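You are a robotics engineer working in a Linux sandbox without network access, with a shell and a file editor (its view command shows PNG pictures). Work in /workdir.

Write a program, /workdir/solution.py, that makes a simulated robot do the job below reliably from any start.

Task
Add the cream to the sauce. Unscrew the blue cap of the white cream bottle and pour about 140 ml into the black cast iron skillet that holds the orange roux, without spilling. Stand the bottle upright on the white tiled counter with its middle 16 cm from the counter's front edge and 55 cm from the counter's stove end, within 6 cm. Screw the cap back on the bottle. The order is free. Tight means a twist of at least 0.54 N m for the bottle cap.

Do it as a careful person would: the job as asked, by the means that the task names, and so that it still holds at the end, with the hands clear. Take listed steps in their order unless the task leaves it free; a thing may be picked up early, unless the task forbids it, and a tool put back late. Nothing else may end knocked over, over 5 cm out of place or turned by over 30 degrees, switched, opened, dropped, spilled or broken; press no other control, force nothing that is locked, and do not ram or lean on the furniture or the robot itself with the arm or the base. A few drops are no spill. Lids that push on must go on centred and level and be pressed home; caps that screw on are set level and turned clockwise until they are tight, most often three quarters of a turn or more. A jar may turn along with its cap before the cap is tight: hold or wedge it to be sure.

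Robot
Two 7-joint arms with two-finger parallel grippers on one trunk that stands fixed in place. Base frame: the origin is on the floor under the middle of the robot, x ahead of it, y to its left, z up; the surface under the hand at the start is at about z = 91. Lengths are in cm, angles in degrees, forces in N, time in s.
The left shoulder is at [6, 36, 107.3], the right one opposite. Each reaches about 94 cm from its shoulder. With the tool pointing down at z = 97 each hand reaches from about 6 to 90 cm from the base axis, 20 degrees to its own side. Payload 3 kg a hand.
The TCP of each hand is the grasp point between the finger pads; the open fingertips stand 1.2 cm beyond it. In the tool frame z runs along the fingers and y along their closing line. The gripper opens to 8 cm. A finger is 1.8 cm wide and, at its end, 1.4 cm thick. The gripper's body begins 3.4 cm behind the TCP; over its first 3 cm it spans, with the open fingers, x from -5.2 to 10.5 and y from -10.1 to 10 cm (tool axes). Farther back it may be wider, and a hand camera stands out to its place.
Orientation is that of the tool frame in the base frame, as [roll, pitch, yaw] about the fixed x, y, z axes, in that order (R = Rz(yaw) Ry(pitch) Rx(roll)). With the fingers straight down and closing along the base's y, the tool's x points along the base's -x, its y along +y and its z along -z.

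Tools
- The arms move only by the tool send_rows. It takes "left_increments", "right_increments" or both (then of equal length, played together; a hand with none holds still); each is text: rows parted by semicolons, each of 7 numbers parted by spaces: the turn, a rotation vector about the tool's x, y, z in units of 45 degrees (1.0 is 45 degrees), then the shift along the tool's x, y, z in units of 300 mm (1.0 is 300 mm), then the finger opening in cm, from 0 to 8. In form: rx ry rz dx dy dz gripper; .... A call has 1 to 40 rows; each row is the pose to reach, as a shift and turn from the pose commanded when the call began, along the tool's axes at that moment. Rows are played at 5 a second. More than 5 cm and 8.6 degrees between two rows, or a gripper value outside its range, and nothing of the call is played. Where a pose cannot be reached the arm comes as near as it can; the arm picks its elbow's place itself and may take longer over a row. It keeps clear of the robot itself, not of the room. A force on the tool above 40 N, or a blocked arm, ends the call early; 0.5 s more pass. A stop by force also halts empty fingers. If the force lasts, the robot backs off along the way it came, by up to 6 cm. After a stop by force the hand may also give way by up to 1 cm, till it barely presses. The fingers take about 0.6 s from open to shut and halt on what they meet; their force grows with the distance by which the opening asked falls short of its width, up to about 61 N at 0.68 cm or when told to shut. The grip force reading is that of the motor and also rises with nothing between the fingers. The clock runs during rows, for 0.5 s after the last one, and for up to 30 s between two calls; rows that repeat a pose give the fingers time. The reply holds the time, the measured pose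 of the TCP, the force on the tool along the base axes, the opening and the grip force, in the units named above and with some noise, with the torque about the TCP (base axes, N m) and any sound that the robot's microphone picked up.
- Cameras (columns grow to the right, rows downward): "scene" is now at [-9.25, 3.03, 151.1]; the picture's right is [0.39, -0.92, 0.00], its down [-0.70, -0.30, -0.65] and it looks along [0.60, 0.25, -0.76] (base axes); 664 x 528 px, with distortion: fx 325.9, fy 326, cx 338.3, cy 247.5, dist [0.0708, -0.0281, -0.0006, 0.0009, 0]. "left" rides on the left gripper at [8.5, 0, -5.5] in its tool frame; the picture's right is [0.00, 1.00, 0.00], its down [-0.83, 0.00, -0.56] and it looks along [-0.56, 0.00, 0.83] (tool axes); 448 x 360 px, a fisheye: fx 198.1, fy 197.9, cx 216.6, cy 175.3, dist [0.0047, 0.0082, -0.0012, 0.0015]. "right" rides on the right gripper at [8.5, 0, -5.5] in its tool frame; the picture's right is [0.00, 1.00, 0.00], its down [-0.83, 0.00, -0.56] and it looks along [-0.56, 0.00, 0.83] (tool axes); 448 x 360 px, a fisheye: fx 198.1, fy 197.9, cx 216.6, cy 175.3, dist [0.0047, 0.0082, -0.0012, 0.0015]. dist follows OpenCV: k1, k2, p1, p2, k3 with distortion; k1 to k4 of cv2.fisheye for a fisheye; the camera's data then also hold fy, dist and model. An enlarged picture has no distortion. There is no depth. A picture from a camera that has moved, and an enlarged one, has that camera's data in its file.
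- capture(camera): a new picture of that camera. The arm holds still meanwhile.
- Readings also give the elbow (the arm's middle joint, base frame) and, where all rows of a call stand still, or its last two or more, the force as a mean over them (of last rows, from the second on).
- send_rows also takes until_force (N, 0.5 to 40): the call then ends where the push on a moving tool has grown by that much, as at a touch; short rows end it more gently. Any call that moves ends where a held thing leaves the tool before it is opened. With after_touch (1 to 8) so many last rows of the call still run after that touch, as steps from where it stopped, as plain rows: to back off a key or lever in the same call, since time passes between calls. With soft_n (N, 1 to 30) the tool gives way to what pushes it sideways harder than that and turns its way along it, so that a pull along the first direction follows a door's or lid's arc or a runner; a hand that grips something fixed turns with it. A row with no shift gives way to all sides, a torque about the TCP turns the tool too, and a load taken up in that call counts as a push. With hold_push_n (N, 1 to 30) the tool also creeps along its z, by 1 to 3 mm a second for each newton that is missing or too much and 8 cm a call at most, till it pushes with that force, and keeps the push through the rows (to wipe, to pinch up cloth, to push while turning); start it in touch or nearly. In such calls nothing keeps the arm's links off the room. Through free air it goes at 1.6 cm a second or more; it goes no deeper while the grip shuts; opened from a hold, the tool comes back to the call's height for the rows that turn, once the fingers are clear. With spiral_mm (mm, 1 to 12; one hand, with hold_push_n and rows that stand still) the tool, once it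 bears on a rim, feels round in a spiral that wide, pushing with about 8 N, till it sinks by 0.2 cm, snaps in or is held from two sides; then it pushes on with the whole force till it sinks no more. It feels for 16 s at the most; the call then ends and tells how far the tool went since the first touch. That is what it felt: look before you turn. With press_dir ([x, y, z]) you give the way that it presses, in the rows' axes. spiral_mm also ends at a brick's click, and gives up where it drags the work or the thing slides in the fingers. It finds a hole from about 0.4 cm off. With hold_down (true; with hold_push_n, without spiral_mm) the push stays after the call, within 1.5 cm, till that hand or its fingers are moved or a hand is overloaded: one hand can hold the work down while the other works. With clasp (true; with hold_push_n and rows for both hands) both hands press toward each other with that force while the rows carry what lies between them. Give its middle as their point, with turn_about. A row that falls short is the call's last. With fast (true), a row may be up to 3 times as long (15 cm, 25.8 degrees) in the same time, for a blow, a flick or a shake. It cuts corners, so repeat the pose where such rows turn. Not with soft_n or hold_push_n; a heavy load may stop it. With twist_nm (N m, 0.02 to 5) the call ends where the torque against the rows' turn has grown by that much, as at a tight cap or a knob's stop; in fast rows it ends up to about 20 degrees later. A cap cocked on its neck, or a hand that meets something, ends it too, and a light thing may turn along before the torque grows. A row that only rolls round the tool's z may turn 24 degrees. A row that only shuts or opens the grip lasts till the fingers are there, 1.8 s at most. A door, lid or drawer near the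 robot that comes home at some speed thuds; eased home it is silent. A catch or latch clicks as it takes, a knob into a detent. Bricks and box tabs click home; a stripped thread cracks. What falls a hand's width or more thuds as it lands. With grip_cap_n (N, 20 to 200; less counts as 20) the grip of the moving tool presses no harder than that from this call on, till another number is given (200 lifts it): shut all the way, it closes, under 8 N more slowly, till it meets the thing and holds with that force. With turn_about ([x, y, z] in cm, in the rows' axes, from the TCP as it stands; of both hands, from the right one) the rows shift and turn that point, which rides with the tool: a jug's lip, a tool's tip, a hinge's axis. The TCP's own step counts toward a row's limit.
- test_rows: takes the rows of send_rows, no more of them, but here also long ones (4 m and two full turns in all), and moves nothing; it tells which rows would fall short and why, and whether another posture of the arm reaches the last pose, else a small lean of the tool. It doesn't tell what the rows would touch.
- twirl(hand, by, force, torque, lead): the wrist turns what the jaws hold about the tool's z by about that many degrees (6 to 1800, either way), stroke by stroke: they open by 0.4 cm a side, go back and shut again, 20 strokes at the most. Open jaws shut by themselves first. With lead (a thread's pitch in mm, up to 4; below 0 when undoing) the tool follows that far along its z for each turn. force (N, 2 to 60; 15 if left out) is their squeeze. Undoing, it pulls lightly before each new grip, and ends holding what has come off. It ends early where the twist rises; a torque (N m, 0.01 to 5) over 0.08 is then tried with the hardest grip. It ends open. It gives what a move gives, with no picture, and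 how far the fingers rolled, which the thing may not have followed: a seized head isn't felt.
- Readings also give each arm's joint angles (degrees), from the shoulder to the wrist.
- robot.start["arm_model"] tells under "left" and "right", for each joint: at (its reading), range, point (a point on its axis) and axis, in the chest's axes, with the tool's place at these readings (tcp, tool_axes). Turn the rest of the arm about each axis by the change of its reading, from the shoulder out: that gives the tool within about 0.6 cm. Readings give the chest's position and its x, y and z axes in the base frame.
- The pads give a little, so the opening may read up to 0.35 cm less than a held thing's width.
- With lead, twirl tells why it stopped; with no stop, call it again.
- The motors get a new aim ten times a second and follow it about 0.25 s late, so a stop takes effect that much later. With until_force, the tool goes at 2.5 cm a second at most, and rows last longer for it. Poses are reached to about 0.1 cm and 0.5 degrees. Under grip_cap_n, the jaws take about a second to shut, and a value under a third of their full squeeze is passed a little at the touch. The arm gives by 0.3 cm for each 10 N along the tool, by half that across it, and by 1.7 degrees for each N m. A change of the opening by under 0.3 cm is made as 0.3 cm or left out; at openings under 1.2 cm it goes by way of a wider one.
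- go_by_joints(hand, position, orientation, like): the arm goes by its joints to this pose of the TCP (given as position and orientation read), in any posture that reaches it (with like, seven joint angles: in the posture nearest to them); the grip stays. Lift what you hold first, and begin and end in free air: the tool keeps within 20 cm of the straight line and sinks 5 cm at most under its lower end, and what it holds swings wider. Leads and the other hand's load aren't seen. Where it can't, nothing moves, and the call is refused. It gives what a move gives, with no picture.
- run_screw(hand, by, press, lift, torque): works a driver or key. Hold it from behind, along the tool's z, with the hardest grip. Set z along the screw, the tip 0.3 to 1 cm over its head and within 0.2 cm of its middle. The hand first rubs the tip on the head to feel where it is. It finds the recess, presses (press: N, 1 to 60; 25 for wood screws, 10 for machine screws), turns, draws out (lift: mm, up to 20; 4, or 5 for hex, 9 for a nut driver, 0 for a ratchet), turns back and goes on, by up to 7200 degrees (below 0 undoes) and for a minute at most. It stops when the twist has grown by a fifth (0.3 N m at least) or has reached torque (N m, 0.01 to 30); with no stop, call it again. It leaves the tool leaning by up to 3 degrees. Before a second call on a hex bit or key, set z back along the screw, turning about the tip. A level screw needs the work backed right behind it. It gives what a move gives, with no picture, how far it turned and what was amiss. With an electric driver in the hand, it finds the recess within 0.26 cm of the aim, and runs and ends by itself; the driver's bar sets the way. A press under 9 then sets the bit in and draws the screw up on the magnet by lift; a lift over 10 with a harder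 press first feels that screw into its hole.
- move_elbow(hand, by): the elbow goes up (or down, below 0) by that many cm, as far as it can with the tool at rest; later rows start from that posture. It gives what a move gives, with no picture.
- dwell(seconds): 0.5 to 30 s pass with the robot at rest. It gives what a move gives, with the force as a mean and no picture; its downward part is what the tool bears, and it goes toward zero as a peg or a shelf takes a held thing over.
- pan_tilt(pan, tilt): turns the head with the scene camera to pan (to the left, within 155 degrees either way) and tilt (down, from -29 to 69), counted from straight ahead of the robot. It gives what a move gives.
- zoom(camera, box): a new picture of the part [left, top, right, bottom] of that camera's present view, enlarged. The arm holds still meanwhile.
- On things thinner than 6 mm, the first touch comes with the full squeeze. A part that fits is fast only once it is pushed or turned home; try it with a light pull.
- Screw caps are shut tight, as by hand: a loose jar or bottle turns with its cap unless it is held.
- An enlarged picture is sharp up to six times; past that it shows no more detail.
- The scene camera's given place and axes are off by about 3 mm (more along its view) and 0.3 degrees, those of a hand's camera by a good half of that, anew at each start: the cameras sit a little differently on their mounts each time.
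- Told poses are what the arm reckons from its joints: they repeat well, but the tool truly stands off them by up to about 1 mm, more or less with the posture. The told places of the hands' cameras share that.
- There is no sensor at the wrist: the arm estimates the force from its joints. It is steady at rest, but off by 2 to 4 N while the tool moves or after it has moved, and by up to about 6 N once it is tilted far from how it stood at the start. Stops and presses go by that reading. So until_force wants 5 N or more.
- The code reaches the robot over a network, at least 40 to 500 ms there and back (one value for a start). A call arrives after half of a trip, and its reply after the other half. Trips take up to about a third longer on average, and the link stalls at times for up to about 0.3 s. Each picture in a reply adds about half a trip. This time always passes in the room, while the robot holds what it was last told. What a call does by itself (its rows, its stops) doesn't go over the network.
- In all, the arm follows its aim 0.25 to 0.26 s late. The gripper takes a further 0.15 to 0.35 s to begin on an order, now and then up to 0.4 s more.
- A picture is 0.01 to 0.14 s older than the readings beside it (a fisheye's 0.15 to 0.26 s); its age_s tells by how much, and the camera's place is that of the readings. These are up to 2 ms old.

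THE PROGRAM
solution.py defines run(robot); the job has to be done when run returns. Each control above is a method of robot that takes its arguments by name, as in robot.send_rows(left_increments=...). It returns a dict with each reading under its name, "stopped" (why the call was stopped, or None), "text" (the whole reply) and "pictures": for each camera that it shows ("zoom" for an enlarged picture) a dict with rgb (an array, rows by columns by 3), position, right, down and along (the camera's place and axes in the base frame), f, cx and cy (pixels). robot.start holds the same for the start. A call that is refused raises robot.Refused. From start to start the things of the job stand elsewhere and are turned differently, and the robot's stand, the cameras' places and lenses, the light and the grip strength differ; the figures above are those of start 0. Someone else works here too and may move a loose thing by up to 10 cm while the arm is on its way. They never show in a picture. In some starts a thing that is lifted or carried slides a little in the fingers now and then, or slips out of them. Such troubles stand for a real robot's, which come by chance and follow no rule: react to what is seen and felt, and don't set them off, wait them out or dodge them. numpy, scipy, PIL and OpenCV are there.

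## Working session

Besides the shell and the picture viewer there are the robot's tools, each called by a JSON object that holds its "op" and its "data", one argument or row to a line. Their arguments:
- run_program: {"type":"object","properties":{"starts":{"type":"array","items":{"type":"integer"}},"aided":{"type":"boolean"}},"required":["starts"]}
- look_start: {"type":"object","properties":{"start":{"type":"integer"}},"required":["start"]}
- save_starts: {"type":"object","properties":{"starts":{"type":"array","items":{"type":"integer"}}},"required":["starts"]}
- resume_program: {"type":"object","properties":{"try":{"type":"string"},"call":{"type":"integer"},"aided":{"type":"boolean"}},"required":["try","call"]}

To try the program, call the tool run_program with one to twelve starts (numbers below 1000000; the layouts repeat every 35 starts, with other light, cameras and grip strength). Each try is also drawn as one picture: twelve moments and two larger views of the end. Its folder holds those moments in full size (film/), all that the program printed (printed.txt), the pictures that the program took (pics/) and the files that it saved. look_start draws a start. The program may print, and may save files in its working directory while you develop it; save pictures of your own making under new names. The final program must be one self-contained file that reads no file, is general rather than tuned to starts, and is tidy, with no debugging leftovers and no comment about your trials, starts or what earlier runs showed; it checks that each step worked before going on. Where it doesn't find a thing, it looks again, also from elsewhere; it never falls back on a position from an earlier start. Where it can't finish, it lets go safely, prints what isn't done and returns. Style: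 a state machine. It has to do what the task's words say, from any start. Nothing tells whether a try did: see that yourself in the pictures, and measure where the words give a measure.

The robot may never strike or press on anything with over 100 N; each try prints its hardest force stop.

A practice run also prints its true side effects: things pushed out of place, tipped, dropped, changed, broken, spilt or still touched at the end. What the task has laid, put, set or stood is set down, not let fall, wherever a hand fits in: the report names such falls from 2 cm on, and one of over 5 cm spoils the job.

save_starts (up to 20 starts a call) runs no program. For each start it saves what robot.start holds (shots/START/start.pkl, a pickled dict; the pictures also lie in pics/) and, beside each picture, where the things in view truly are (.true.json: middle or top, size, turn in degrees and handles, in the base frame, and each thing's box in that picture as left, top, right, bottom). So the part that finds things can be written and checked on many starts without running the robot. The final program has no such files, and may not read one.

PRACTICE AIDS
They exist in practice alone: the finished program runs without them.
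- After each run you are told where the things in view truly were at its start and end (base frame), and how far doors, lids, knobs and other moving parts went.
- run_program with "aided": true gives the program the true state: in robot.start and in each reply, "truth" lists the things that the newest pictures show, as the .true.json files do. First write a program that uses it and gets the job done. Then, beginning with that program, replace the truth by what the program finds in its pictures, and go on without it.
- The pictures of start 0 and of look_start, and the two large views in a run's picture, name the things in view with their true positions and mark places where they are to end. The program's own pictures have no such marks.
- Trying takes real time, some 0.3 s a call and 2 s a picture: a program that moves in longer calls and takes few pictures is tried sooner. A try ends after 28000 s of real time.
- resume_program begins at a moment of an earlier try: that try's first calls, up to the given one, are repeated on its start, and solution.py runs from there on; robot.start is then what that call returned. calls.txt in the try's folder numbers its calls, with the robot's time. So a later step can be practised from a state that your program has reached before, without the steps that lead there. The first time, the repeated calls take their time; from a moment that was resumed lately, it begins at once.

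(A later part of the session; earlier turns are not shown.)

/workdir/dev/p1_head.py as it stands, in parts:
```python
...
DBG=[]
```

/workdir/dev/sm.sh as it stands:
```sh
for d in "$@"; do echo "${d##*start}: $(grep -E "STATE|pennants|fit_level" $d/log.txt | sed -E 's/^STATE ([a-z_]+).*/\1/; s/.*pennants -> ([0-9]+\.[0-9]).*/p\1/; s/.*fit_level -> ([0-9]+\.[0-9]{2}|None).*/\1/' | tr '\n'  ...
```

{"op": "run_program", "data": {
  "starts": [0,1,2,3,4,5,6,7],
  "aided": true
}}

```text
start 0: the program ran to its end; ended at 213 s after 76 calls; force stops 0; side effects: none; picture: runs/028_start0/film.png
truly, at the start (base frame, cm): crema bottle middle [87.7, 2.1, 101.2], turned -86.0 degrees; cast iron skillet middle [29.3, 20.7, 93.5], turned 98.0 degrees; front counter top [30.0, -37.0, 91.0], turned -90.0 degrees; sausage slice middle [64.8, 21.2, 94.7], turned -47.0 degrees; sausage slice middle [62.9, 19.9, 94.1], turned -156.0 degrees; sausage slice middle [59.5, 17.6, 93.5], turned -23.0 degrees; sausage slice middle [62.6, 23.6, 93.4], turned 111.0 degrees; sausage slice middle [62.2, 19.5, 93.4], turned 44.0 degrees; sausage slice middle [64.1, 27.1, 93.4], turned -173.0 degrees; sausage slice middle [66.5, 24.1, 94.1], turned 70.0 degrees; sausage half slice middle [61.1, 15.6, 93.4], turned 100.0 degrees; sausage slice middle [65.2, 18.1, 94.2], turned -64.0 degrees; sausage slice middle [67.7, 18.8, 94.9], turned -114.0 degrees; sausage slice middle [63.8, 15.3, 94.1], turned 3.0 degrees; sausage slice middle [65.9, 24.5, 93.4], turned -148.0 degrees; sausage slice middle [67.5, 21.0, 94.2], turned 162.0 degrees
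truly, at the end (base frame, cm): crema bottle middle [32.9, -11.1, 100.0], turned -125.0 degrees; cast iron skillet middle [29.3, 20.7, 93.5], turned 98.0 degrees; front counter top [30.0, -37.0, 91.0], turned -90.0 degrees; bottle cap middle [32.9, -11.1, 108.7], turned -28.0 degrees; prep bowl middle [50.9, -18.5, 93.2], turned -90.0 degrees; garlic clove middle [49.3, -33.8, 91.9], turned -120.0 degrees; prep bowl middle [50.5, -34.2, 93.2], turned -60.0 degrees; garlic clove middle [50.7, -35.4, 91.9], turned 0.0 degrees; garlic clove middle [51.4, -33.4, 91.9], turned 120.0 degrees; prep bowl middle [52.0, -50.5, 93.2], turned -20.0 degrees; pasta bowl middle [66.4, -25.3, 94.5], turned -90.0 degrees; pasta bowl middle [66.4, -25.3, 93.3], turned -90.0 degrees; cooker dial middle [61.8, -47.4, 97.7], turned to 0.0 degrees (shut 0.0, open 120.0); sausage slice middle [64.1, 27.1, 93.4], turned -173.0 degrees; sausage slice middle [62.6, 23.6, 93.4], turned 111.0 degrees; sausage slice middle [59.5, 17.6, 93.5], turned -23.0 degrees
truly, parts that move: cooker dial turns from 0 (shut) to 120 (open) degrees: 0 at the start, 0 to 0 on the way, 0 at the end
The step 'uncap' was cut short: a hand lost its load.
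Poured about -3 ml.

start 1: the program ran to its end; ended at 200 s after 82 calls; force stops 0; side effects: none; picture: runs/028_start1/film.png
truly, at the start (base frame, cm): crema bottle middle [92.6, -2.9, 101.2], turned -86.0 degrees; cast iron skillet middle [32.7, 18.2, 93.5], turned 91.0 degrees; front counter top [35.0, -42.0, 91.0], turned -90.0 degrees; prep bowl middle [55.9, -23.5, 93.2], turned -90.0 degrees; prep bowl middle [55.5, -39.2, 93.2], turned -60.0 degrees; garlic clove middle [54.4, -38.8, 91.9], turned -120.0 degrees; pasta bowl middle [71.4, -30.3, 94.5], turned -90.0 degrees; garlic clove middle [56.5, -38.4, 91.9], turned 120.0 degrees; garlic clove middle [55.7, -40.4, 91.9], turned 0.0 degrees; pasta bowl middle [71.4, -30.3, 93.3], turned -90.0 degrees; sausage slice middle [64.5, 12.7, 93.5], turned -23.0 degrees; shrimp piece middle [68.1, -8.1, 93.6], turned -61.0 degrees; shrimp piece middle [70.2, -8.8, 93.6], turned -115.0 degrees; shrimp piece middle [68.6, -5.7, 94.5], turned -121.0 degrees; shrimp piece middle [70.9, -7.6, 94.4], turned -104.0 degrees; shrimp piece middle [67.4, -5.8, 93.5], turned -102.0 degrees
truly, at the end (base frame, cm): crema bottle middle [37.9, -16.2, 100.0], turned -20.0 degrees; cast iron skillet middle [32.7, 18.2, 93.5], turned 91.0 degrees; front counter top [35.0, -42.0, 91.0], turned -90.0 degrees; bottle cap middle [37.9, -16.2, 108.7], turned 99.0 degrees; prep bowl middle [55.5, -39.2, 93.2], turned -60.0 degrees; prep bowl middle [55.9, -23.5, 93.2], turned -90.0 degrees; garlic clove middle [55.7, -40.4, 91.9], turned 0.0 degrees; garlic clove middle [56.5, -38.4, 91.9], turned 120.0 degrees; prep bowl middle [57.0, -55.5, 93.2], turned -20.0 degrees; pasta bowl middle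 [71.4, -30.3, 94.5], turned -90.0 degrees; burner grate middle [43.0, 56.5, 90.9], turned -90.0 degrees; pasta bowl middle [71.4, -30.3, 93.3], turned -90.0 degrees; cooker dial middle [66.8, -52.4, 97.7], turned to 0.0 degrees (shut 0.0, open 120.0); stove oven dial middle [26.2, 48.5, 83.3], turned to 0.0 degrees (shut 0.0, open 260.0); shrimp piece middle [68.1, -8.1, 93.6], turned -61.0 degrees; shrimp piece middle [67.4, -5.8, 93.5], turned -102.0 degrees
truly, parts that move: cooker dial turns from 0 (shut) to 120 (open) degrees: 0 at the start, 0 to 0 on the way, 0 at the end; stove oven dial turns from 0 (shut) to 260 (open) degrees: 0 at the start, 0 to 0 on the way, 0 at the end
The step 'uncap' was cut short: a hand lost its load.
Poured about 2 ml.

start 2: the program ran to its end; ended at 341 s after 111 calls; force stops 0; side effects: none; picture: runs/028_start2/film.png
truly, at the start (base frame, cm): crema bottle middle [92.6, -2.9, 101.2], turned -86.0 degrees; cast iron skillet middle [34.5, 12.4, 93.5], turned 88.0 degrees; front counter top [35.0, -42.0, 91.0], turned -90.0 degrees; sausage slice middle [69.8, 16.2, 94.7], turned -47.0 degrees; sausage slice middle [67.9, 14.9, 94.1], turned -156.0 degrees; sausage slice middle [67.6, 18.6, 93.4], turned 111.0 degrees; sausage slice middle [69.1, 22.1, 93.4], turned -173.0 degrees; sausage slice middle [71.5, 19.2, 94.1], turned 70.0 degrees; sausage slice middle [67.2, 14.5, 93.4], turned 44.0 degrees; sausage slice middle [64.5, 12.7, 93.5], turned -23.0 degrees; sausage slice middle [70.9, 19.5, 93.4], turned -148.0 degrees; sausage slice middle [72.7, 13.9, 94.9], turned -114.0 degrees; sausage slice middle [72.4, 16.0, 94.2], turned 162.0 degrees; sausage slice middle [70.2,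 13.1, 94.2], turned -64.0 degrees; sausage slice middle [74.9, 22.1, 94.1], turned -89.0 degrees; sausage slice middle [68.8, 10.3, 94.1], turned 3.0 degrees
truly, at the end (base frame, cm): crema bottle middle [37.2, -15.4, 100.0], turned -5.0 degrees; cast iron skillet middle [34.5, 12.4, 93.5], turned 88.0 degrees; front counter top [35.0, -42.0, 91.0], turned -90.0 degrees; bottle cap middle [37.2, -15.4, 108.7], turned 82.0 degrees; prep bowl middle [55.9, -23.5, 93.2], turned -90.0 degrees; prep bowl middle [55.5, -39.2, 93.2], turned -60.0 degrees; garlic clove middle [55.7, -40.4, 91.9], turned 0.0 degrees; garlic clove middle [56.5, -38.4, 91.9], turned 120.0 degrees; prep bowl middle [57.0, -55.5, 93.2], turned -20.0 degrees; burner grate middle [43.0, 56.5, 90.9], turned -90.0 degrees; pasta bowl middle [71.4, -30.3, 94.5], turned -90.0 degrees; pasta bowl middle [71.4, -30.3, 93.3], turned -90.0 degrees; cooker dial middle [66.8, -52.4, 97.7], turned to 0.0 degrees (shut 0.0, open 120.0); stove oven dial middle [26.2, 48.5, 83.3], turned to 0.0 degrees (shut 0.0, open 260.0); shrimp piece middle [68.1, -8.1, 93.6], turned -61.0 degrees; shrimp piece middle [67.4, -5.8, 93.5], turned -102.0 degrees
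truly, parts that move: cooker dial turns from 0 (shut) to 120 (open) degrees: 0 at the start, 0 to 0 on the way, 0 at the end; stove oven dial turns from 0 (shut) to 260 (open) degrees: 0 at the start, 0 to 0 on the way, 0 at the end
The step 'carry' was cut short: stopped in row 6 (right hand): the held thing left the tool; the commanded pose is now the measured one.
Poured about 1 ml.

start 3: the program ran to its end; ended at 262 s after 102 calls; force stops 0; side effects: none; picture: runs/028_start3/film.png
truly, at the start (base frame, cm): crema bottle middle [87.6, 2.1, 101.2], turned -86.0 degrees; cast iron skillet middle [29.5, 15.9, 93.5], turned -83.0 degrees; front counter top [30.0, -37.0, 91.0], turned -90.0 degrees; dish cupboard light button middle [68.3, -10.2, 140.6], slid to -0.0 (shut 0.0, open 0.2); prep bowl middle [50.9, -18.5, 93.2], turned -90.0 degrees; pasta bowl middle [66.4, -25.3, 94.5], turned -90.0 degrees; pasta bowl middle [66.4, -25.3, 93.3], turned -90.0 degrees; shrimp piece middle [63.1, -3.1, 93.6], turned -61.0 degrees; shrimp piece middle [65.9, -2.6, 94.4], turned -104.0 degrees; shrimp piece middle [65.2, -3.8, 93.6], turned -115.0 degrees; shrimp piece middle [63.6, -0.7, 94.5], turned -121.0 degrees; prep bowl middle [50.5, -34.2, 93.2], turned -60.0 degrees; shrimp piece middle [62.4, -0.8, 93.5], turned -102.0 degrees; shrimp piece middle [68.0, -3.6, 93.6], turned -179.0 degrees; garlic clove middle [51.5, -33.4, 91.9], turned 120.0 degrees; shrimp piece middle [67.7, -0.9, 94.4], turned 179.0 degrees
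truly, at the end (base frame, cm): crema bottle middle [33.3, -10.4, 100.0], turned -126.0 degrees; cast iron skillet middle [29.5, 15.9, 93.5], turned -83.0 degrees; bottle cap middle [33.3, -10.4, 108.7], turned -32.0 degrees; prep bowl middle [50.9, -18.5, 93.2], turned -90.0 degrees; prep bowl middle [50.5, -34.2, 93.2], turned -60.0 degrees; garlic clove middle [50.7, -35.4, 91.9], turned 0.0 degrees; garlic clove middle [51.5, -33.4, 91.9], turned 120.0 degrees; burner grate middle [38.0, 61.5, 90.9], turned -90.0 degrees; prep bowl middle [52.0, -50.5, 93.2], turned -20.0 degrees; pasta bowl middle [66.4, -25.3, 94.5], turned -90.0 degrees; pasta bowl middle [66.4, -25.3, 93.3], turned -90.0 degrees; cooker dial middle [61.8, -47.4, 97.7], turned to 0.0 degrees (shut 0.0, open 120.0); shrimp piece middle [63.1, -3.1, 93.6], turned -61.0 degrees; sausage slice middle [64.1, 27.1, 93.4], turned -173.0 degrees; shrimp piece middle [62.4, -0.8, 93.5], turned -102.0 degrees; shrimp piece middle [65.2, -3.8, 93.6], turned -115.0 degrees
truly, parts that move: dish cupboard light button slides from 0 (shut) to 2 (open) mm: -0 at the start, -0 to -0 on the way, -0 at the end; cooker dial turns from 0 (shut) to 120 (open) degrees: 0 at the start, 0 to 0 on the way, 0 at the end
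Poured about 0 ml.

start 4: the program ran to its end; ended at 238 s after 98 calls; force stops 0; side effects: none; picture: runs/028_start4/film.png
truly, at the start (base frame, cm): crema bottle middle [92.6, -7.9, 101.2], turned -86.0 degrees; cast iron skillet middle [33.9, 9.3, 93.5], turned 92.0 degrees; front counter top [35.0, -47.0, 91.0], turned -90.0 degrees; prep bowl middle [55.9, -28.5, 93.2], turned -90.0 degrees; prep bowl middle [55.5, -44.2, 93.2], turned -60.0 degrees; garlic clove middle [54.4, -43.8, 91.9], turned -120.0 degrees; garlic clove middle [56.5, -43.4, 91.9], turned 120.0 degrees; garlic clove middle [55.7, -45.4, 91.9], turned 0.0 degrees; pasta bowl middle [71.4, -35.3, 94.5], turned -90.0 degrees; pasta bowl middle [71.4, -35.3, 93.3], turned -90.0 degrees; shrimp piece middle [68.1, -13.1, 93.6], turned -61.0 degrees; sausage slice middle [64.5, 7.7, 93.5], turned -23.0 degrees; shrimp piece middle [68.6, -10.7, 94.5], turned -121.0 degrees; shrimp piece middle [67.4, -10.8, 93.5], turned -102.0 degrees; shrimp piece middle [70.2, -13.8, 93.6], turned -115.0 degrees; shrimp piece middle [70.9, -12.6, 94.4], turned -104.0 degrees
truly, at the end (base frame, cm): crema bottle middle [38.0, -20.5, 100.0], turned -20.0 degrees; cast iron skillet middle [33.9, 9.3, 93.5], turned 92.0 degrees; front counter top [35.0, -47.0, 91.0], turned -90.0 degrees; bottle cap middle [38.0, -20.5, 108.7], turned 89.0 degrees; prep bowl middle [55.9, -28.5, 93.2], turned -90.0 degrees; prep bowl middle [55.5, -44.2, 93.2], turned -60.0 degrees; garlic clove middle [55.7, -45.4, 91.9], turned 0.0 degrees; burner grate middle [43.0, 51.5, 90.9], turned -90.0 degrees; prep bowl middle [57.0, -60.5, 93.2], turned -20.0 degrees; pasta bowl middle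 [71.4, -35.3, 94.5], turned -90.0 degrees; pasta bowl middle [71.4, -35.3, 93.3], turned -90.0 degrees; cooker dial middle [66.8, -57.4, 97.7], turned to 0.0 degrees (shut 0.0, open 120.0); stove oven dial middle [26.2, 43.5, 83.3], turned to 0.0 degrees (shut 0.0, open 260.0); shrimp piece middle [68.1, -13.1, 93.6], turned -61.0 degrees; shrimp piece middle [67.4, -10.8, 93.5], turned -102.0 degrees; shrimp piece middle [70.2, -13.8, 93.6], turned -115.0 degrees
truly, parts that move: stove oven dial turns from 0 (shut) to 260 (open) degrees: 0 at the start, 0 to 0 on the way, 0 at the end; top drawer slides from 0 (shut) to 475 (open) mm: 0 at the start, 0 to 0 on the way, 0 at the end; cooker dial turns from 0 (shut) to 120 (open) degrees: 0 at the start, 0 to 0 on the way, 0 at the end
The step 'uncap' was cut short: a hand lost its load.
Poured about 1 ml.

start 5: the program ran to its end; ended at 304 s after 95 calls; force stops 0; side effects: none; picture: runs/028_start5/film.png
truly, at the start (base frame, cm): crema bottle middle [92.6, -2.9, 101.2], turned -86.0 degrees; cast iron skillet middle [35.9, 11.7, 93.5], turned -92.0 degrees; front counter top [35.0, -42.0, 91.0], turned -90.0 degrees; prep bowl middle [55.9, -23.5, 93.2], turned -90.0 degrees; sausage slice middle [64.5, 12.6, 93.5], turned -23.0 degrees; sausage half slice middle [66.1, 10.6, 93.4], turned 100.0 degrees; sausage slice middle [67.9, 14.9, 94.1], turned -156.0 degrees; sausage half slice middle [65.6, 6.2, 93.5], turned -178.0 degrees; sausage slice middle [67.2, 14.5, 93.4], turned 44.0 degrees; sausage slice middle [69.8, 16.1, 94.7], turned -47.0 degrees; sausage slice middle [68.8, 10.3, 94.1], turned 3.0 degrees; sausage slice middle [67.6, 18.6, 93.4], turned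 111.0 degrees; sausage slice middle [70.2, 13.1, 94.2], turned -64.0 degrees; sausage half slice middle [67.7, 5.4, 93.5], turned 178.0 degrees; sausage slice middle [69.1, 22.1, 93.4], turned -173.0 degrees; sausage slice middle [72.7, 13.8, 94.9], turned -114.0 degrees
truly, at the end (base frame, cm): crema bottle middle [38.0, -16.3, 100.0], turned -15.0 degrees; cast iron skillet middle [35.9, 11.7, 93.5], turned -92.0 degrees; front counter top [35.0, -42.0, 91.0], turned -90.0 degrees; bottle cap middle [38.0, -16.3, 108.7], turned 159.0 degrees; prep bowl middle [55.9, -23.5, 93.2], turned -90.0 degrees; prep bowl middle [55.5, -39.2, 93.2], turned -60.0 degrees; garlic clove middle [55.7, -40.4, 91.9], turned 0.0 degrees; garlic clove middle [56.4, -38.4, 91.9], turned 120.0 degrees; burner grate middle [43.0, 56.5, 90.9], turned -90.0 degrees; prep bowl middle [57.0, -55.5, 93.2], turned -20.0 degrees; pasta bowl middle [71.4, -30.3, 94.5], turned -90.0 degrees; pasta bowl middle [71.4, -30.3, 93.3], turned -90.0 degrees; cooker dial middle [66.8, -52.4, 97.7], turned to 0.0 degrees (shut 0.0, open 120.0); stove oven dial middle [26.2, 48.5, 83.3], turned to 0.0 degrees (shut 0.0, open 260.0); shrimp piece middle [68.1, -8.1, 93.6], turned -61.0 degrees; shrimp piece middle [67.4, -5.9, 93.5], turned -102.0 degrees
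truly, parts that move: stove oven dial turns from 0 (shut) to 260 (open) degrees: 0 at the start, 0 to 0 on the way, 0 at the end; cooker dial turns from 0 (shut) to 120 (open) degrees: 0 at the start, 0 to 0 on the way, 0 at the end
Poured about -6 ml.

start 6: the program ran to its end; ended at 200 s after 74 calls; force stops 0; side effects: none; picture: runs/028_start6/film.png
truly, at the start (base frame, cm): crema bottle middle [92.6, 7.1, 101.2], turned -86.0 degrees; cast iron skillet middle [33.3, 20.8, 93.5], turned 85.0 degrees; front counter top [35.0, -32.0, 91.0], turned -90.0 degrees; prep bowl middle [55.9, -13.5, 93.2], turned -90.0 degrees; sausage slice middle [69.8, 26.2, 94.7], turned -47.0 degrees; sausage slice middle [67.9, 24.9, 94.1], turned -156.0 degrees; sausage slice middle [64.5, 22.7, 93.5], turned -23.0 degrees; sausage slice middle [67.2, 24.5, 93.4], turned 44.0 degrees; sausage half slice middle [66.1, 20.6, 93.4], turned 100.0 degrees; sausage slice middle [68.8, 20.3, 94.1], turned 3.0 degrees; sausage slice middle [67.6, 28.6, 93.4], turned 111.0 degrees; sausage slice middle [70.2, 23.1, 94.2], turned -64.0 degrees; sausage slice middle [72.7, 23.9, 94.9], turned -114.0 degrees; sausage slice middle [71.5, 29.2, 94.1], turned 70.0 degrees; sausage half slice middle [65.6, 16.2, 93.5], turned -178.0 degrees; sausage slice middle [72.4, 26.0, 94.2], turned 162.0 degrees
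truly, at the end (base frame, cm): crema bottle middle [37.7, -5.1, 100.0], turned -126.0 degrees; cast iron skillet middle [33.3, 20.8, 93.5], turned 85.0 degrees; front counter top [35.0, -32.0, 91.0], turned -90.0 degrees; bottle cap middle [37.7, -5.1, 108.7], turned -52.0 degrees; prep bowl middle [55.9, -13.5, 93.2], turned -90.0 degrees; garlic clove middle [54.4, -28.8, 91.9], turned -120.0 degrees; prep bowl middle [55.5, -29.2, 93.2], turned -60.0 degrees; garlic clove middle [55.7, -30.4, 91.9], turned 0.0 degrees; garlic clove middle [56.5, -28.4, 91.9], turned 120.0 degrees; prep bowl middle [57.0, -45.5, 93.2], turned -20.0 degrees; pasta bowl middle [71.4, -20.3, 94.5], turned -90.0 degrees; pasta bowl middle [71.4, -20.3, 93.3], turned -90.0 degrees; cooker dial middle [66.8, -42.4, 97.7], turned to 0.0 degrees (shut 0.0, open 120.0); sausage slice middle [64.5, 22.7, 93.5], turned -23.0 degrees; shrimp piece middle [68.1, 1.9, 93.6], turned -61.0 degrees; sausage slice middle [67.6, 28.6, 93.4], turned 111.0 degrees
truly, parts that move: cooker dial turns from 0 (shut) to 120 (open) degrees: 0 at the start, 0 to 0 on the way, 0 at the end
Poured about 0 ml.

start 7: the program ran to its end; ended at 271 s after 97 calls; force stops 0; side effects: none; picture: runs/028_start7/film.png
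truly, at the start (base frame, cm): crema bottle middle [92.6, 2.1, 101.2], turned -86.0 degrees; cast iron skillet middle [35.6, 25.7, 93.5], turned 94.0 degrees; front counter top [35.0, -37.0, 91.0], turned -90.0 degrees; prep bowl middle [55.9, -18.5, 93.2], turned -90.0 degrees; prep bowl middle [55.5, -34.2, 93.2], turned -60.0 degrees; garlic clove middle [54.4, -33.8, 91.9], turned -120.0 degrees; garlic clove middle [56.5, -33.4, 91.9], turned 120.0 degrees; garlic clove middle [55.7, -35.4, 91.9], turned 0.0 degrees; pasta bowl middle [71.4, -25.3, 94.5], turned -90.0 degrees; pasta bowl middle [71.4, -25.3, 93.3], turned -90.0 degrees; cooker dial middle [66.8, -47.4, 97.7], turned to 0.0 degrees (shut 0.0, open 120.0)
truly, at the end (base frame, cm): crema bottle middle [38.6, -9.3, 100.0], turned -130.0 degrees; cast iron skillet middle [35.6, 25.7, 93.5], turned 94.0 degrees; front counter top [35.0, -37.0, 91.0], turned -90.0 degrees; bottle cap middle [38.6, -9.3, 108.7], turned -55.0 degrees; prep bowl middle [55.9, -18.5, 93.2], turned -90.0 degrees; prep bowl middle [55.5, -34.2, 93.2], turned -60.0 degrees; garlic clove middle [56.5, -33.4, 91.9], turned 120.0 degrees; garlic clove middle [55.7, -35.4, 91.9], turned 0.0 degrees; pasta bowl middle [71.4, -25.3, 94.5], turned -90.0 degrees; pasta bowl middle [71.4, -25.3, 93.3], turned -90.0 degrees; prep bowl middle [57.0, -50.5, 93.2], turned -20.0 degrees; burner grate middle [43.0, 61.5, 90.9], turned -90.0 degrees; cooker dial middle [66.8, -47.4, 97.7], turned to 0.0 degrees (shut 0.0, open 120.0); shrimp piece middle [68.1, -3.1, 93.6], turned -61.0 degrees; shrimp piece middle [67.4, -0.8, 93.5], turned -102.0 degrees; shrimp piece middle [70.2, -3.8, 93.6], turned -115.0 degrees
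truly, parts that move: cooker dial turns from 0 (shut) to 120 (open) degrees: 0 at the start, 0 to 0 on the way, 0 at the end; stove oven dial turns from 0 (shut) to 260 (open) degrees: 0 at the start, 0 to 0 on the way, 0 at the end; top drawer slides from 0 (shut) to 475 (open) mm: 0 at the start, 0 to 0 on the way, 0 at the end
Poured about -1 ml.
```

```bash
cd /workdir; bash dev/sm.sh runs/028_*; for s in 2 4; do echo == $s; awk '/STATE uncap/,/STATE gauge/' runs/028_start$s/log.txt | grep -v "truth cast" | sed -E 's/ T \[[^]]*\]//; s/ q \[.*//; s/ wall=[0-9]+//' | cut -c1-150 | head -64; done
```

```text
0: .. hold_body uncap recover retake_cap check_hold gauge 8.55 8.55 8.55 lift p5.0 p5.1 stand p5.1 check_hold gauge 8.47 8.47 8.47 END 
1: .. hold_body uncap recover retake_cap check_hold gauge 9.26 9.27 9.25 lift p5.5 p5.6 stand p5.6 check_hold regrip gauge 9.30 9.27 9.28 END 
2: .. recover grip_cap carry hold_body uncap retake_cap uncap check_hold regrip gauge 9.77 9.76 9.79 lift p6.1 p6.0 stand p6.0 check_hold regrip gauge 9.78 9.78 9.75 END 
3: .. .. gauge 9.76 9.78 9.74 lift p0.0 stand p0.0 check_hold regrip gauge 9.76 9.76 9.75 lift p5.4 p5.5 stand p5.5 check_hold gauge 9.77 9.73 9.74 END 
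4: .. hold_body uncap recover retake_cap check_hold gauge 7.90 7.85 7.88 lift p2.3 stand p2.4 check_hold regrip gauge 7.81 7.86 7.87 lift p5.4 p5.3 stand p5.3 check_hold gauge 7.68 7.89 7.91 END 
5: .. .. gauge 10.03 10.02 10.01 lift p5.3 p5.4 stand p5.3 check_hold gauge 10.03 10.00 10.01 recap tighten retake_cap uncap check_hold gauge 9.86 9.84 9.85 END 
6: .. .. gauge 9.46 9.40 9.40 lift p5.2 p5.1 stand p5.1 check_hold gauge 9.38 9.41 9.38 END 
7: .. .. gauge 10.49 10.48 10.50 lift p0.0 stand p0.0 check_hold regrip gauge 10.52 10.48 10.48 lift p5.3 p5.1 stand p5.1 check_hold gauge 10.45 10.44 10.47 END 
== 2
STATE uncap 08:34:55 t 64.5 {'cap': array([ 37.33, -15.66, 108.67]), 'mouth_in_hand': array([11.59,  0.04,  0.44]), 'brim': 0.72}
  #32 send_rows t=68.6 {}
       left [37.23, -15.67, 112.96] z [-0. -0. -1.] F [-1.6, 1.3, -1.0] w 6.0 0.0
  #33 send_rows t=70.8 {}
       left [37.24, -15.71, 109.07] z [ 0.    0.01 -1.  ] F [0.0, 1.5, 0.8] w 6.0 0.1
  #34 twirl t=107.7 {'hand': 'left', 'by': -900, 'force': 30, 'torque': 2.5, 'lead': -3.0}
       left [37.03, -15.93, 110.0] z [ 0. -0. -1.] F [-1.3, 0.5, 0.4] w 4.69 30.1
       right [37.24, -16.2, 97.58] z [-0.17  0.98  0.  ] F [1.3, -2.3, 1.9] w 7.36 62.7
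       !! ['fingers rolled: -380.0', 'strokes: 3', 'stopped: it has come off its thread and is still held']
  #35 send_rows t=109.1 {}
       left [37.02, -15.94, 110.0] z [ 0. -0. -1.] F [-1.4, 0.5, 0.5] w 5.97 0.1
  #36 send_rows t=110.8 {}
       left [36.44, -16.2, 110.01] z [ 0. -0. -1.] F [0.4, 0.7, 0.3] w 5.97 0.0
  #37 send_rows t=113.0 {'grip_cap_n': 30}
       left [36.45, -16.21, 110.01] z [ 0. -0. -1.] F [1.1, -0.4, 0.0] w 4.66 30.1
  #38 send_rows t=114.7 {'until_force': 12, 'grip_cap_n': 30}
       left [36.42, -16.27, 110.23] z [ 0. -0. -1.] F [-2.2, 2.0, 0.2] w 4.66 29.9
       !! ["stopped in row 4 (left hand): the force on the tool changed by as much as was asked; the commanded pose now lies on the row's line, as far
  #39 send_rows t=116.3 {}
       left [36.43, -16.25, 110.21] z [ 0. -0. -1.] F [-1.1, 1.5, -1.2] w 5.97 0.0
  #40 send_rows t=118.6 {}
       left [37.02, -15.96, 113.49] z [ 0. -0. -1.] F [-0.4, -0.7, -1.0] w 5.97 0.1
STATE retake_cap 08:38:49 t 118.6 {'cap': array([ 37.33, -15.66, 108.67]), 'mouth_in_hand': array([11.56, -0.22,  0.33]), 'brim': 0.72}
  #41 send_rows t=119.8 {}
       left [37.03, -15.96, 113.49] z [ 0. -0. -1.] F [-0.5, -0.7, -0.8] w 5.97 0.1
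  #42 send_rows t=121.5 {}
       left [37.04, -15.95, 113.28] z [ 0. -0. -1.] F [-1.6, 0.1, -2.6] w 5.97 0.0
  #43 zoom t=None {'camera': 'left', 'box': [130, 132, 304, 271]}
       truth crema bottle [37.2, -15.8, 100.2] yaw -21.0 tilt 2
       truth bottle cap [37.2, -16.0, 109.1] yaw 1.0 tilt 2
     fit_cap -> (array([ 37.24, -16.04, 109.09]), array([ 0.03, -0.03,  1.  ])) [86]
  #44 send_rows t=125.0 {'until_force': 12}
       left [37.04, -15.86, 109.42] z [ 0. -0. -1.] F [0.5, 0.7, 1.8] w 5.97 0.0
  #45 send_rows t=127.3 {'grip_cap_n': 30}
       left [37.06, -15.88, 109.47] z [-0.  0. -1.] F [-0.6, 0.7, -0.5] w 4.73 29.8
  #46 send_rows t=129.0 {'until_force': 12, 'grip_cap_n': 30}
       left [37.02, -15.82, 109.65] z [ 0.  0. -1.] F [-0.9, 2.2, -0.2] w 4.73 30.2
       !! ["stopped in row 5 (left hand): the force on the tool changed by as much as was asked; the commanded pose now lies on the row's line, as far
  #47 send_rows t=130.5 {}
       left [37.07, -15.83, 109.76] z [ 0.  0. -1.] F [-2.2, 0.8, 1.7] w 6.04 0.1
STATE uncap 08:39:40 t 130.5 {'cap': array([ 37.33, -15.66, 108.67]), 'mouth_in_hand': array([11.56, -0.22,  0.33]), 'brim': 0.72}
  #48 send_rows t=132.8 {}
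       left [36.96, -15.92, 113.22] z [-0.  0. -1.] F [0.1, 0.9, 1.3] w 6.04 0.0
  #49 send_rows t=135.0 {}
       left [37.04, -15.9, 109.37] z [-0.  0. -1.] F [0.0, -0.1, 1.1] w 6.04 0.2
  #50 twirl t=197.9 {'hand': 'left', 'by': -900, 'force': 30, 'torque': 2.5, 'lead': -3.0}
       left [37.0, -13.8, 110.77] z [-0.   -0.01 -1.  ] F [-1.0, 1.1, -0.5] w 4.67 61.7
       right [37.22, -16.12, 97.93] z [-0.17  0.98  0.01] F [2.5, -2.6, -0.2] w 7.16 63.1
       !! ['fingers rolled: -321.0', 'strokes: 7', 'stopped: it has come off its thread and is still held']
  #51 send_rows t=200.9 {'until_force': 12, 'grip_cap_n': 30}
       left [37.06, -13.86, 114.22] z [ 0.   -0.01 -1.  ] F [-1.6, 2.4, -0.6] w 4.73 30.5
  #52 send_rows t=204.3 {}
       left [36.96, -13.78, 114.3] z [-0. -0. -1.] F [-0.6, 0.7, 0.1] w 4.73 30.2
STATE check_hold 08:42:16 t 204.3 {'cap': array([ 37.33, -15.66, 108.67]), 'mouth_in_hand': array([11.56, -0.22,  0.33]), 'brim': 0.72}
  #53 send_rows t=206.2 {}
       left [42.91, -14.84, 113.98] z [ 0.  0. -1.] F [-0.8, 0.7, 1.0] w 4.73 30.5
  #54 zoom t=None {'camera': 'left', 'box': [143, 47, 288, 163]}
       truth crema bottle [37.1, -15.4, 100.4] yaw -4.0 tilt 5
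       truth bottle cap [42.0, -15.0, 113.2] yaw -3.0 tilt 5
     fit_mouth -> [ 36.98 -14.58 109.45] []
STATE regrip 08:42:21 t 206.2 {'cap': array([ 37.33, -15.66, 108.67]), 'mouth_in_hand': array([11.21, -0.06,  1.2 ]), 'mouth_error': array([-0.  ,  0.
  #55 send_rows t=208.5 {}
       right [37.21, -16.09, 97.97] z [-0.18  0.98  0.01] F [2.2, -2.3, 2.6] w 8.01 0.1
  #56 send_rows t=211.1 {}
== 4
STATE uncap 08:33:13 t 44.7 {'cap': array([ 38.11, -20.21, 108.67]), 'mouth_in_hand': array([11.63,  0.04,  0.51]), 'brim': 0.72}
  #22 send_rows t=48.8 {}
       left [37.86, -19.9, 112.97] z [ 0.  0. -1.] F [-2.2, 0.0, 0.8] w 6.0 0.1
  #23 send_rows t=50.9 {}
       left [37.99, -19.97, 108.97] z [ 0.   -0.01 -1.  ] F [-3.2, 0.5, 1.4] w 6.0 0.1
  #24 twirl t=85.5 {'hand': 'left', 'by': -900, 'force': 30, 'torque': 2.5, 'lead': -3.0}
       left [37.95, -19.93, 109.82] z [ 0.01 -0.   -1.  ] F [-1.6, -0.7, -0.4] w 4.68 26.7
       right [37.99, -20.41, 97.49] z [-0.18  0.98  0.  ] F [-4.2, 0.9, -2.3] w 7.38 53.6
       !! ['fingers rolled: -380.0', 'strokes: 3', 'stopped: it has come off its thread and is still held']
  #25 send_rows t=87.8 {'until_force': 12, 'grip_cap_n': 30}
       left [37.93, -19.89, 112.01] z [ 0.01 -0.   -1.  ] F [-0.5, 0.0, -1.1] w 4.68 31.8
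  #26 send_rows t=89.3 {}
       left [37.93, -19.89, 112.01] z [ 0.01 -0.   -1.  ] F [-0.4, 0.1, -1.0] w 5.28 0.2
  #27 send_rows t=90.8 {}
       left [37.98, -19.98, 113.37] z [ 0.01 -0.   -1.  ] F [-0.3, 0.8, -0.8] w 5.28 0.2
  #28 send_rows t=94.1 {}
       left [37.98, -19.98, 113.37] z [ 0.01 -0.   -1.  ] F [-0.3, 0.8, -0.8] w 0.0 0.1
STATE recover 08:36:55 t 94.1 {'cap': array([ 38.11, -20.21, 108.67]), 'mouth_in_hand': array([11.65,  0.05,  0.52]), 'brim': 0.72}
STATE retake_cap 08:36:55 t 94.1 {'cap': array([ 38.11, -20.21, 108.67]), 'mouth_in_hand': array([11.65,  0.05,  0.52]), 'brim': 0.72}
  #29 send_rows t=95.8 {}
       left [37.98, -19.98, 113.37] z [ 0.01 -0.   -1.  ] F [-0.3, 0.8, -0.8] w 6.02 0.0
  #30 send_rows t=97.7 {}
       left [37.96, -19.9, 113.16] z [ 0.  0. -1.] F [0.2, -1.7, -0.5] w 6.02 0.1
  #31 zoom t=None {'camera': 'left', 'box': [128, 130, 303, 270]}
       truth crema bottle [37.9, -19.9, 100.0] yaw -18.0 tilt 0
       truth bottle cap [37.9, -19.9, 109.0] yaw 2.0 tilt 0
     fit_cap -> (array([ 37.94, -20.18, 109.22]), array([ 0.02, -0.  ,  1.  ])) [88]
  #32 send_rows t=100.9 {'until_force': 12}
       left [37.92, -19.92, 109.47] z [ 0.   -0.01 -1.  ] F [-2.2, -0.5, 0.6] w 6.02 0.1
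  #33 send_rows t=102.9 {'grip_cap_n': 30}
       left [37.91, -19.93, 109.49] z [ 0. -0. -1.] F [-2.4, -0.9, 0.6] w 4.72 26.5
  #34 send_rows t=105.8 {'until_force': 12, 'grip_cap_n': 30}
       left [37.91, -19.92, 112.99] z [ 0.   -0.01 -1.  ] F [-2.0, -0.2, -0.8] w 4.72 26.3
STATE check_hold 08:37:55 t 105.8 {'cap': array([ 38.11, -20.21, 108.67]), 'mouth_in_hand': array([11.65,  0.05,  0.52]), 'brim': 0.72}
  #35 send_rows t=107.5 {}
       left [43.86, -18.93, 113.68] z [-0.  0. -1.] F [-3.1, -1.9, -0.4] w 4.72 26.3
  #36 zoom t=None {'camera': 'left', 'box': [144, 47, 287, 162]}
       truth crema bottle [37.9, -19.9, 100.1] yaw -18.0 tilt 0
       truth bottle cap [43.9, -18.9, 113.2] yaw 1.0 tilt 0
     fit_mouth -> [ 37.91 -20.18 109.38] []
STATE gauge 08:38:09 t 107.5 {'cap': array([ 38.11, -20.21, 108.67]), 'mouth_in_hand': array([11.64,  0.05,  0.52]), 'mouth_error': array([-0.04, -0.2
```

```bash
cd /workdir/dev; cat > build.sh <<'E'
cd /workdir/dev
cat p1_head.py p2_rig.py p3_job.py | grep -v DBG > ../solution.py
python3 - <<'P'
import ast,re,collections
s=open('../solution.py').read();t=ast.parse(s)
words=collections.Counter(re.findall(r'\w+',s))
names=[n.name for n in ast.walk(t) if isinstance(n,(ast.FunctionDef,ast.ClassDef))]+[n.id for n in ast.walk(t) if isinstance(n,ast.Name) and isinstance(n.ctx,ast.Store)]+[a.asname or a.name for n in ast.walk(t) if isinstance(n,(ast.Import,ast.ImportFrom)) for a in n.names]
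print('unused',[n for n in set(names) if words[n]<2]);print('long',[i+1 for i,l in enumerate(s.split('\n')) if len(l)>120], 'lines',s.count('\n'))
for f in ast.walk(t):
    if isinstance(f,ast.FunctionDef):
        st={n.id for n in ast.walk(f) if isinstance(n,ast.Name) and isinstance(n.ctx,ast.Store)};ld={n.id for n in ast.walk(f) if isinstance(n,ast.Name) and isinstance(n.ctx,ast.Load)}
        if st-ld-{'_'}: print(f.name,st-ld)
exec(compile(s,'s','exec'),{})
P
E
bash build.sh; sed -n 1,72p ../solution.py
```

```text
unused []
long [] lines 1105
"""Adds cream to the sauce in the skillet, then leaves the bottle capped at its place.

Lengths are in cm, angles in degrees, volumes in ml; places are in the robot's base frame.
"""
from collections import Counter
from contextlib import suppress

import cv2
import numpy as np
from scipy import ndimage
from scipy.optimize import brentq, least_squares
from scipy.spatial.transform import Rotation, Slerp

# The job
DOSE = 140.0
DOSE_SLACK = 15.0
LIFTS = 5
POUR_TIME = 6.0
DRAIN_TIME = 25.0
FROM_FRONT = 16.0
FROM_STOVE = 55.0
PLACE_SLACK = 5.0
TIGHT = 0.9
COUNTER_Z = 91.0

# The bottle; heights count from its foot
BODY_R = 3.75
BORE_R = 3.52
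WALL_R = 3.65
MOUTH_R = 1.95
MOUTH_H = 18.14
NECK_LENGTH = 2.0
BRIM = 0.72
PITCH = 3.0
ON_RIM = 0.9
CAP_R = 2.4
CAP_THICK = 1.5
CAP_H = 17.67
LABEL_H = 12.0

# Depths under the bottle's rim and the radii there: of the room for cream, and of its surface as seen from above
BORE_PROFILE = ([0.0, NECK_LENGTH, 3.0, 4.3, 5.3, 17.73], [MOUTH_R, MOUTH_R, 2.7, 3.35, BORE_R, BORE_R])
SURFACE_PROFILE = ([4.3, 5.3, 12.0, 17.9], [3.45, WALL_R, WALL_R, 3.0])

# The skillet
PAN_R = 13.0
PAN_H = 4.5
PAN_HANDLE = 26.0

# The grippers
SIDES = {"left": 1.0, "right": -1.0}
OPEN = 8.0
AROUND_CAP = 6.0
REACH = 93.4
CARRY_H = 17.6
CARRY_LIFT = 4.8
HOLD_H = 6.5
HOLD_DEPTH = 0.45
HOLD_HEADING = 100.0
SAG_SLACK = 2.0
CAMERA_ERROR = 0.4
TWIST_H = 18.0
TWIST_HEADING = 190.0
TRAVEL_H = 15.3
POUR_H = 13.0
POUR_HEADING = 80.0
LOOKOUTS = [("scene", 10.0, 45.0), ("scene", 25.0, 42.0), ("scene", -10.0, 42.0), ("right", 30.0, 0.0),
            ("left", -30.0, 0.0), ("scene", 0.0, 55.0), ("scene", 5.0, 30.0)]

UP = np.array([0.0, 0.0, 1.0])
```

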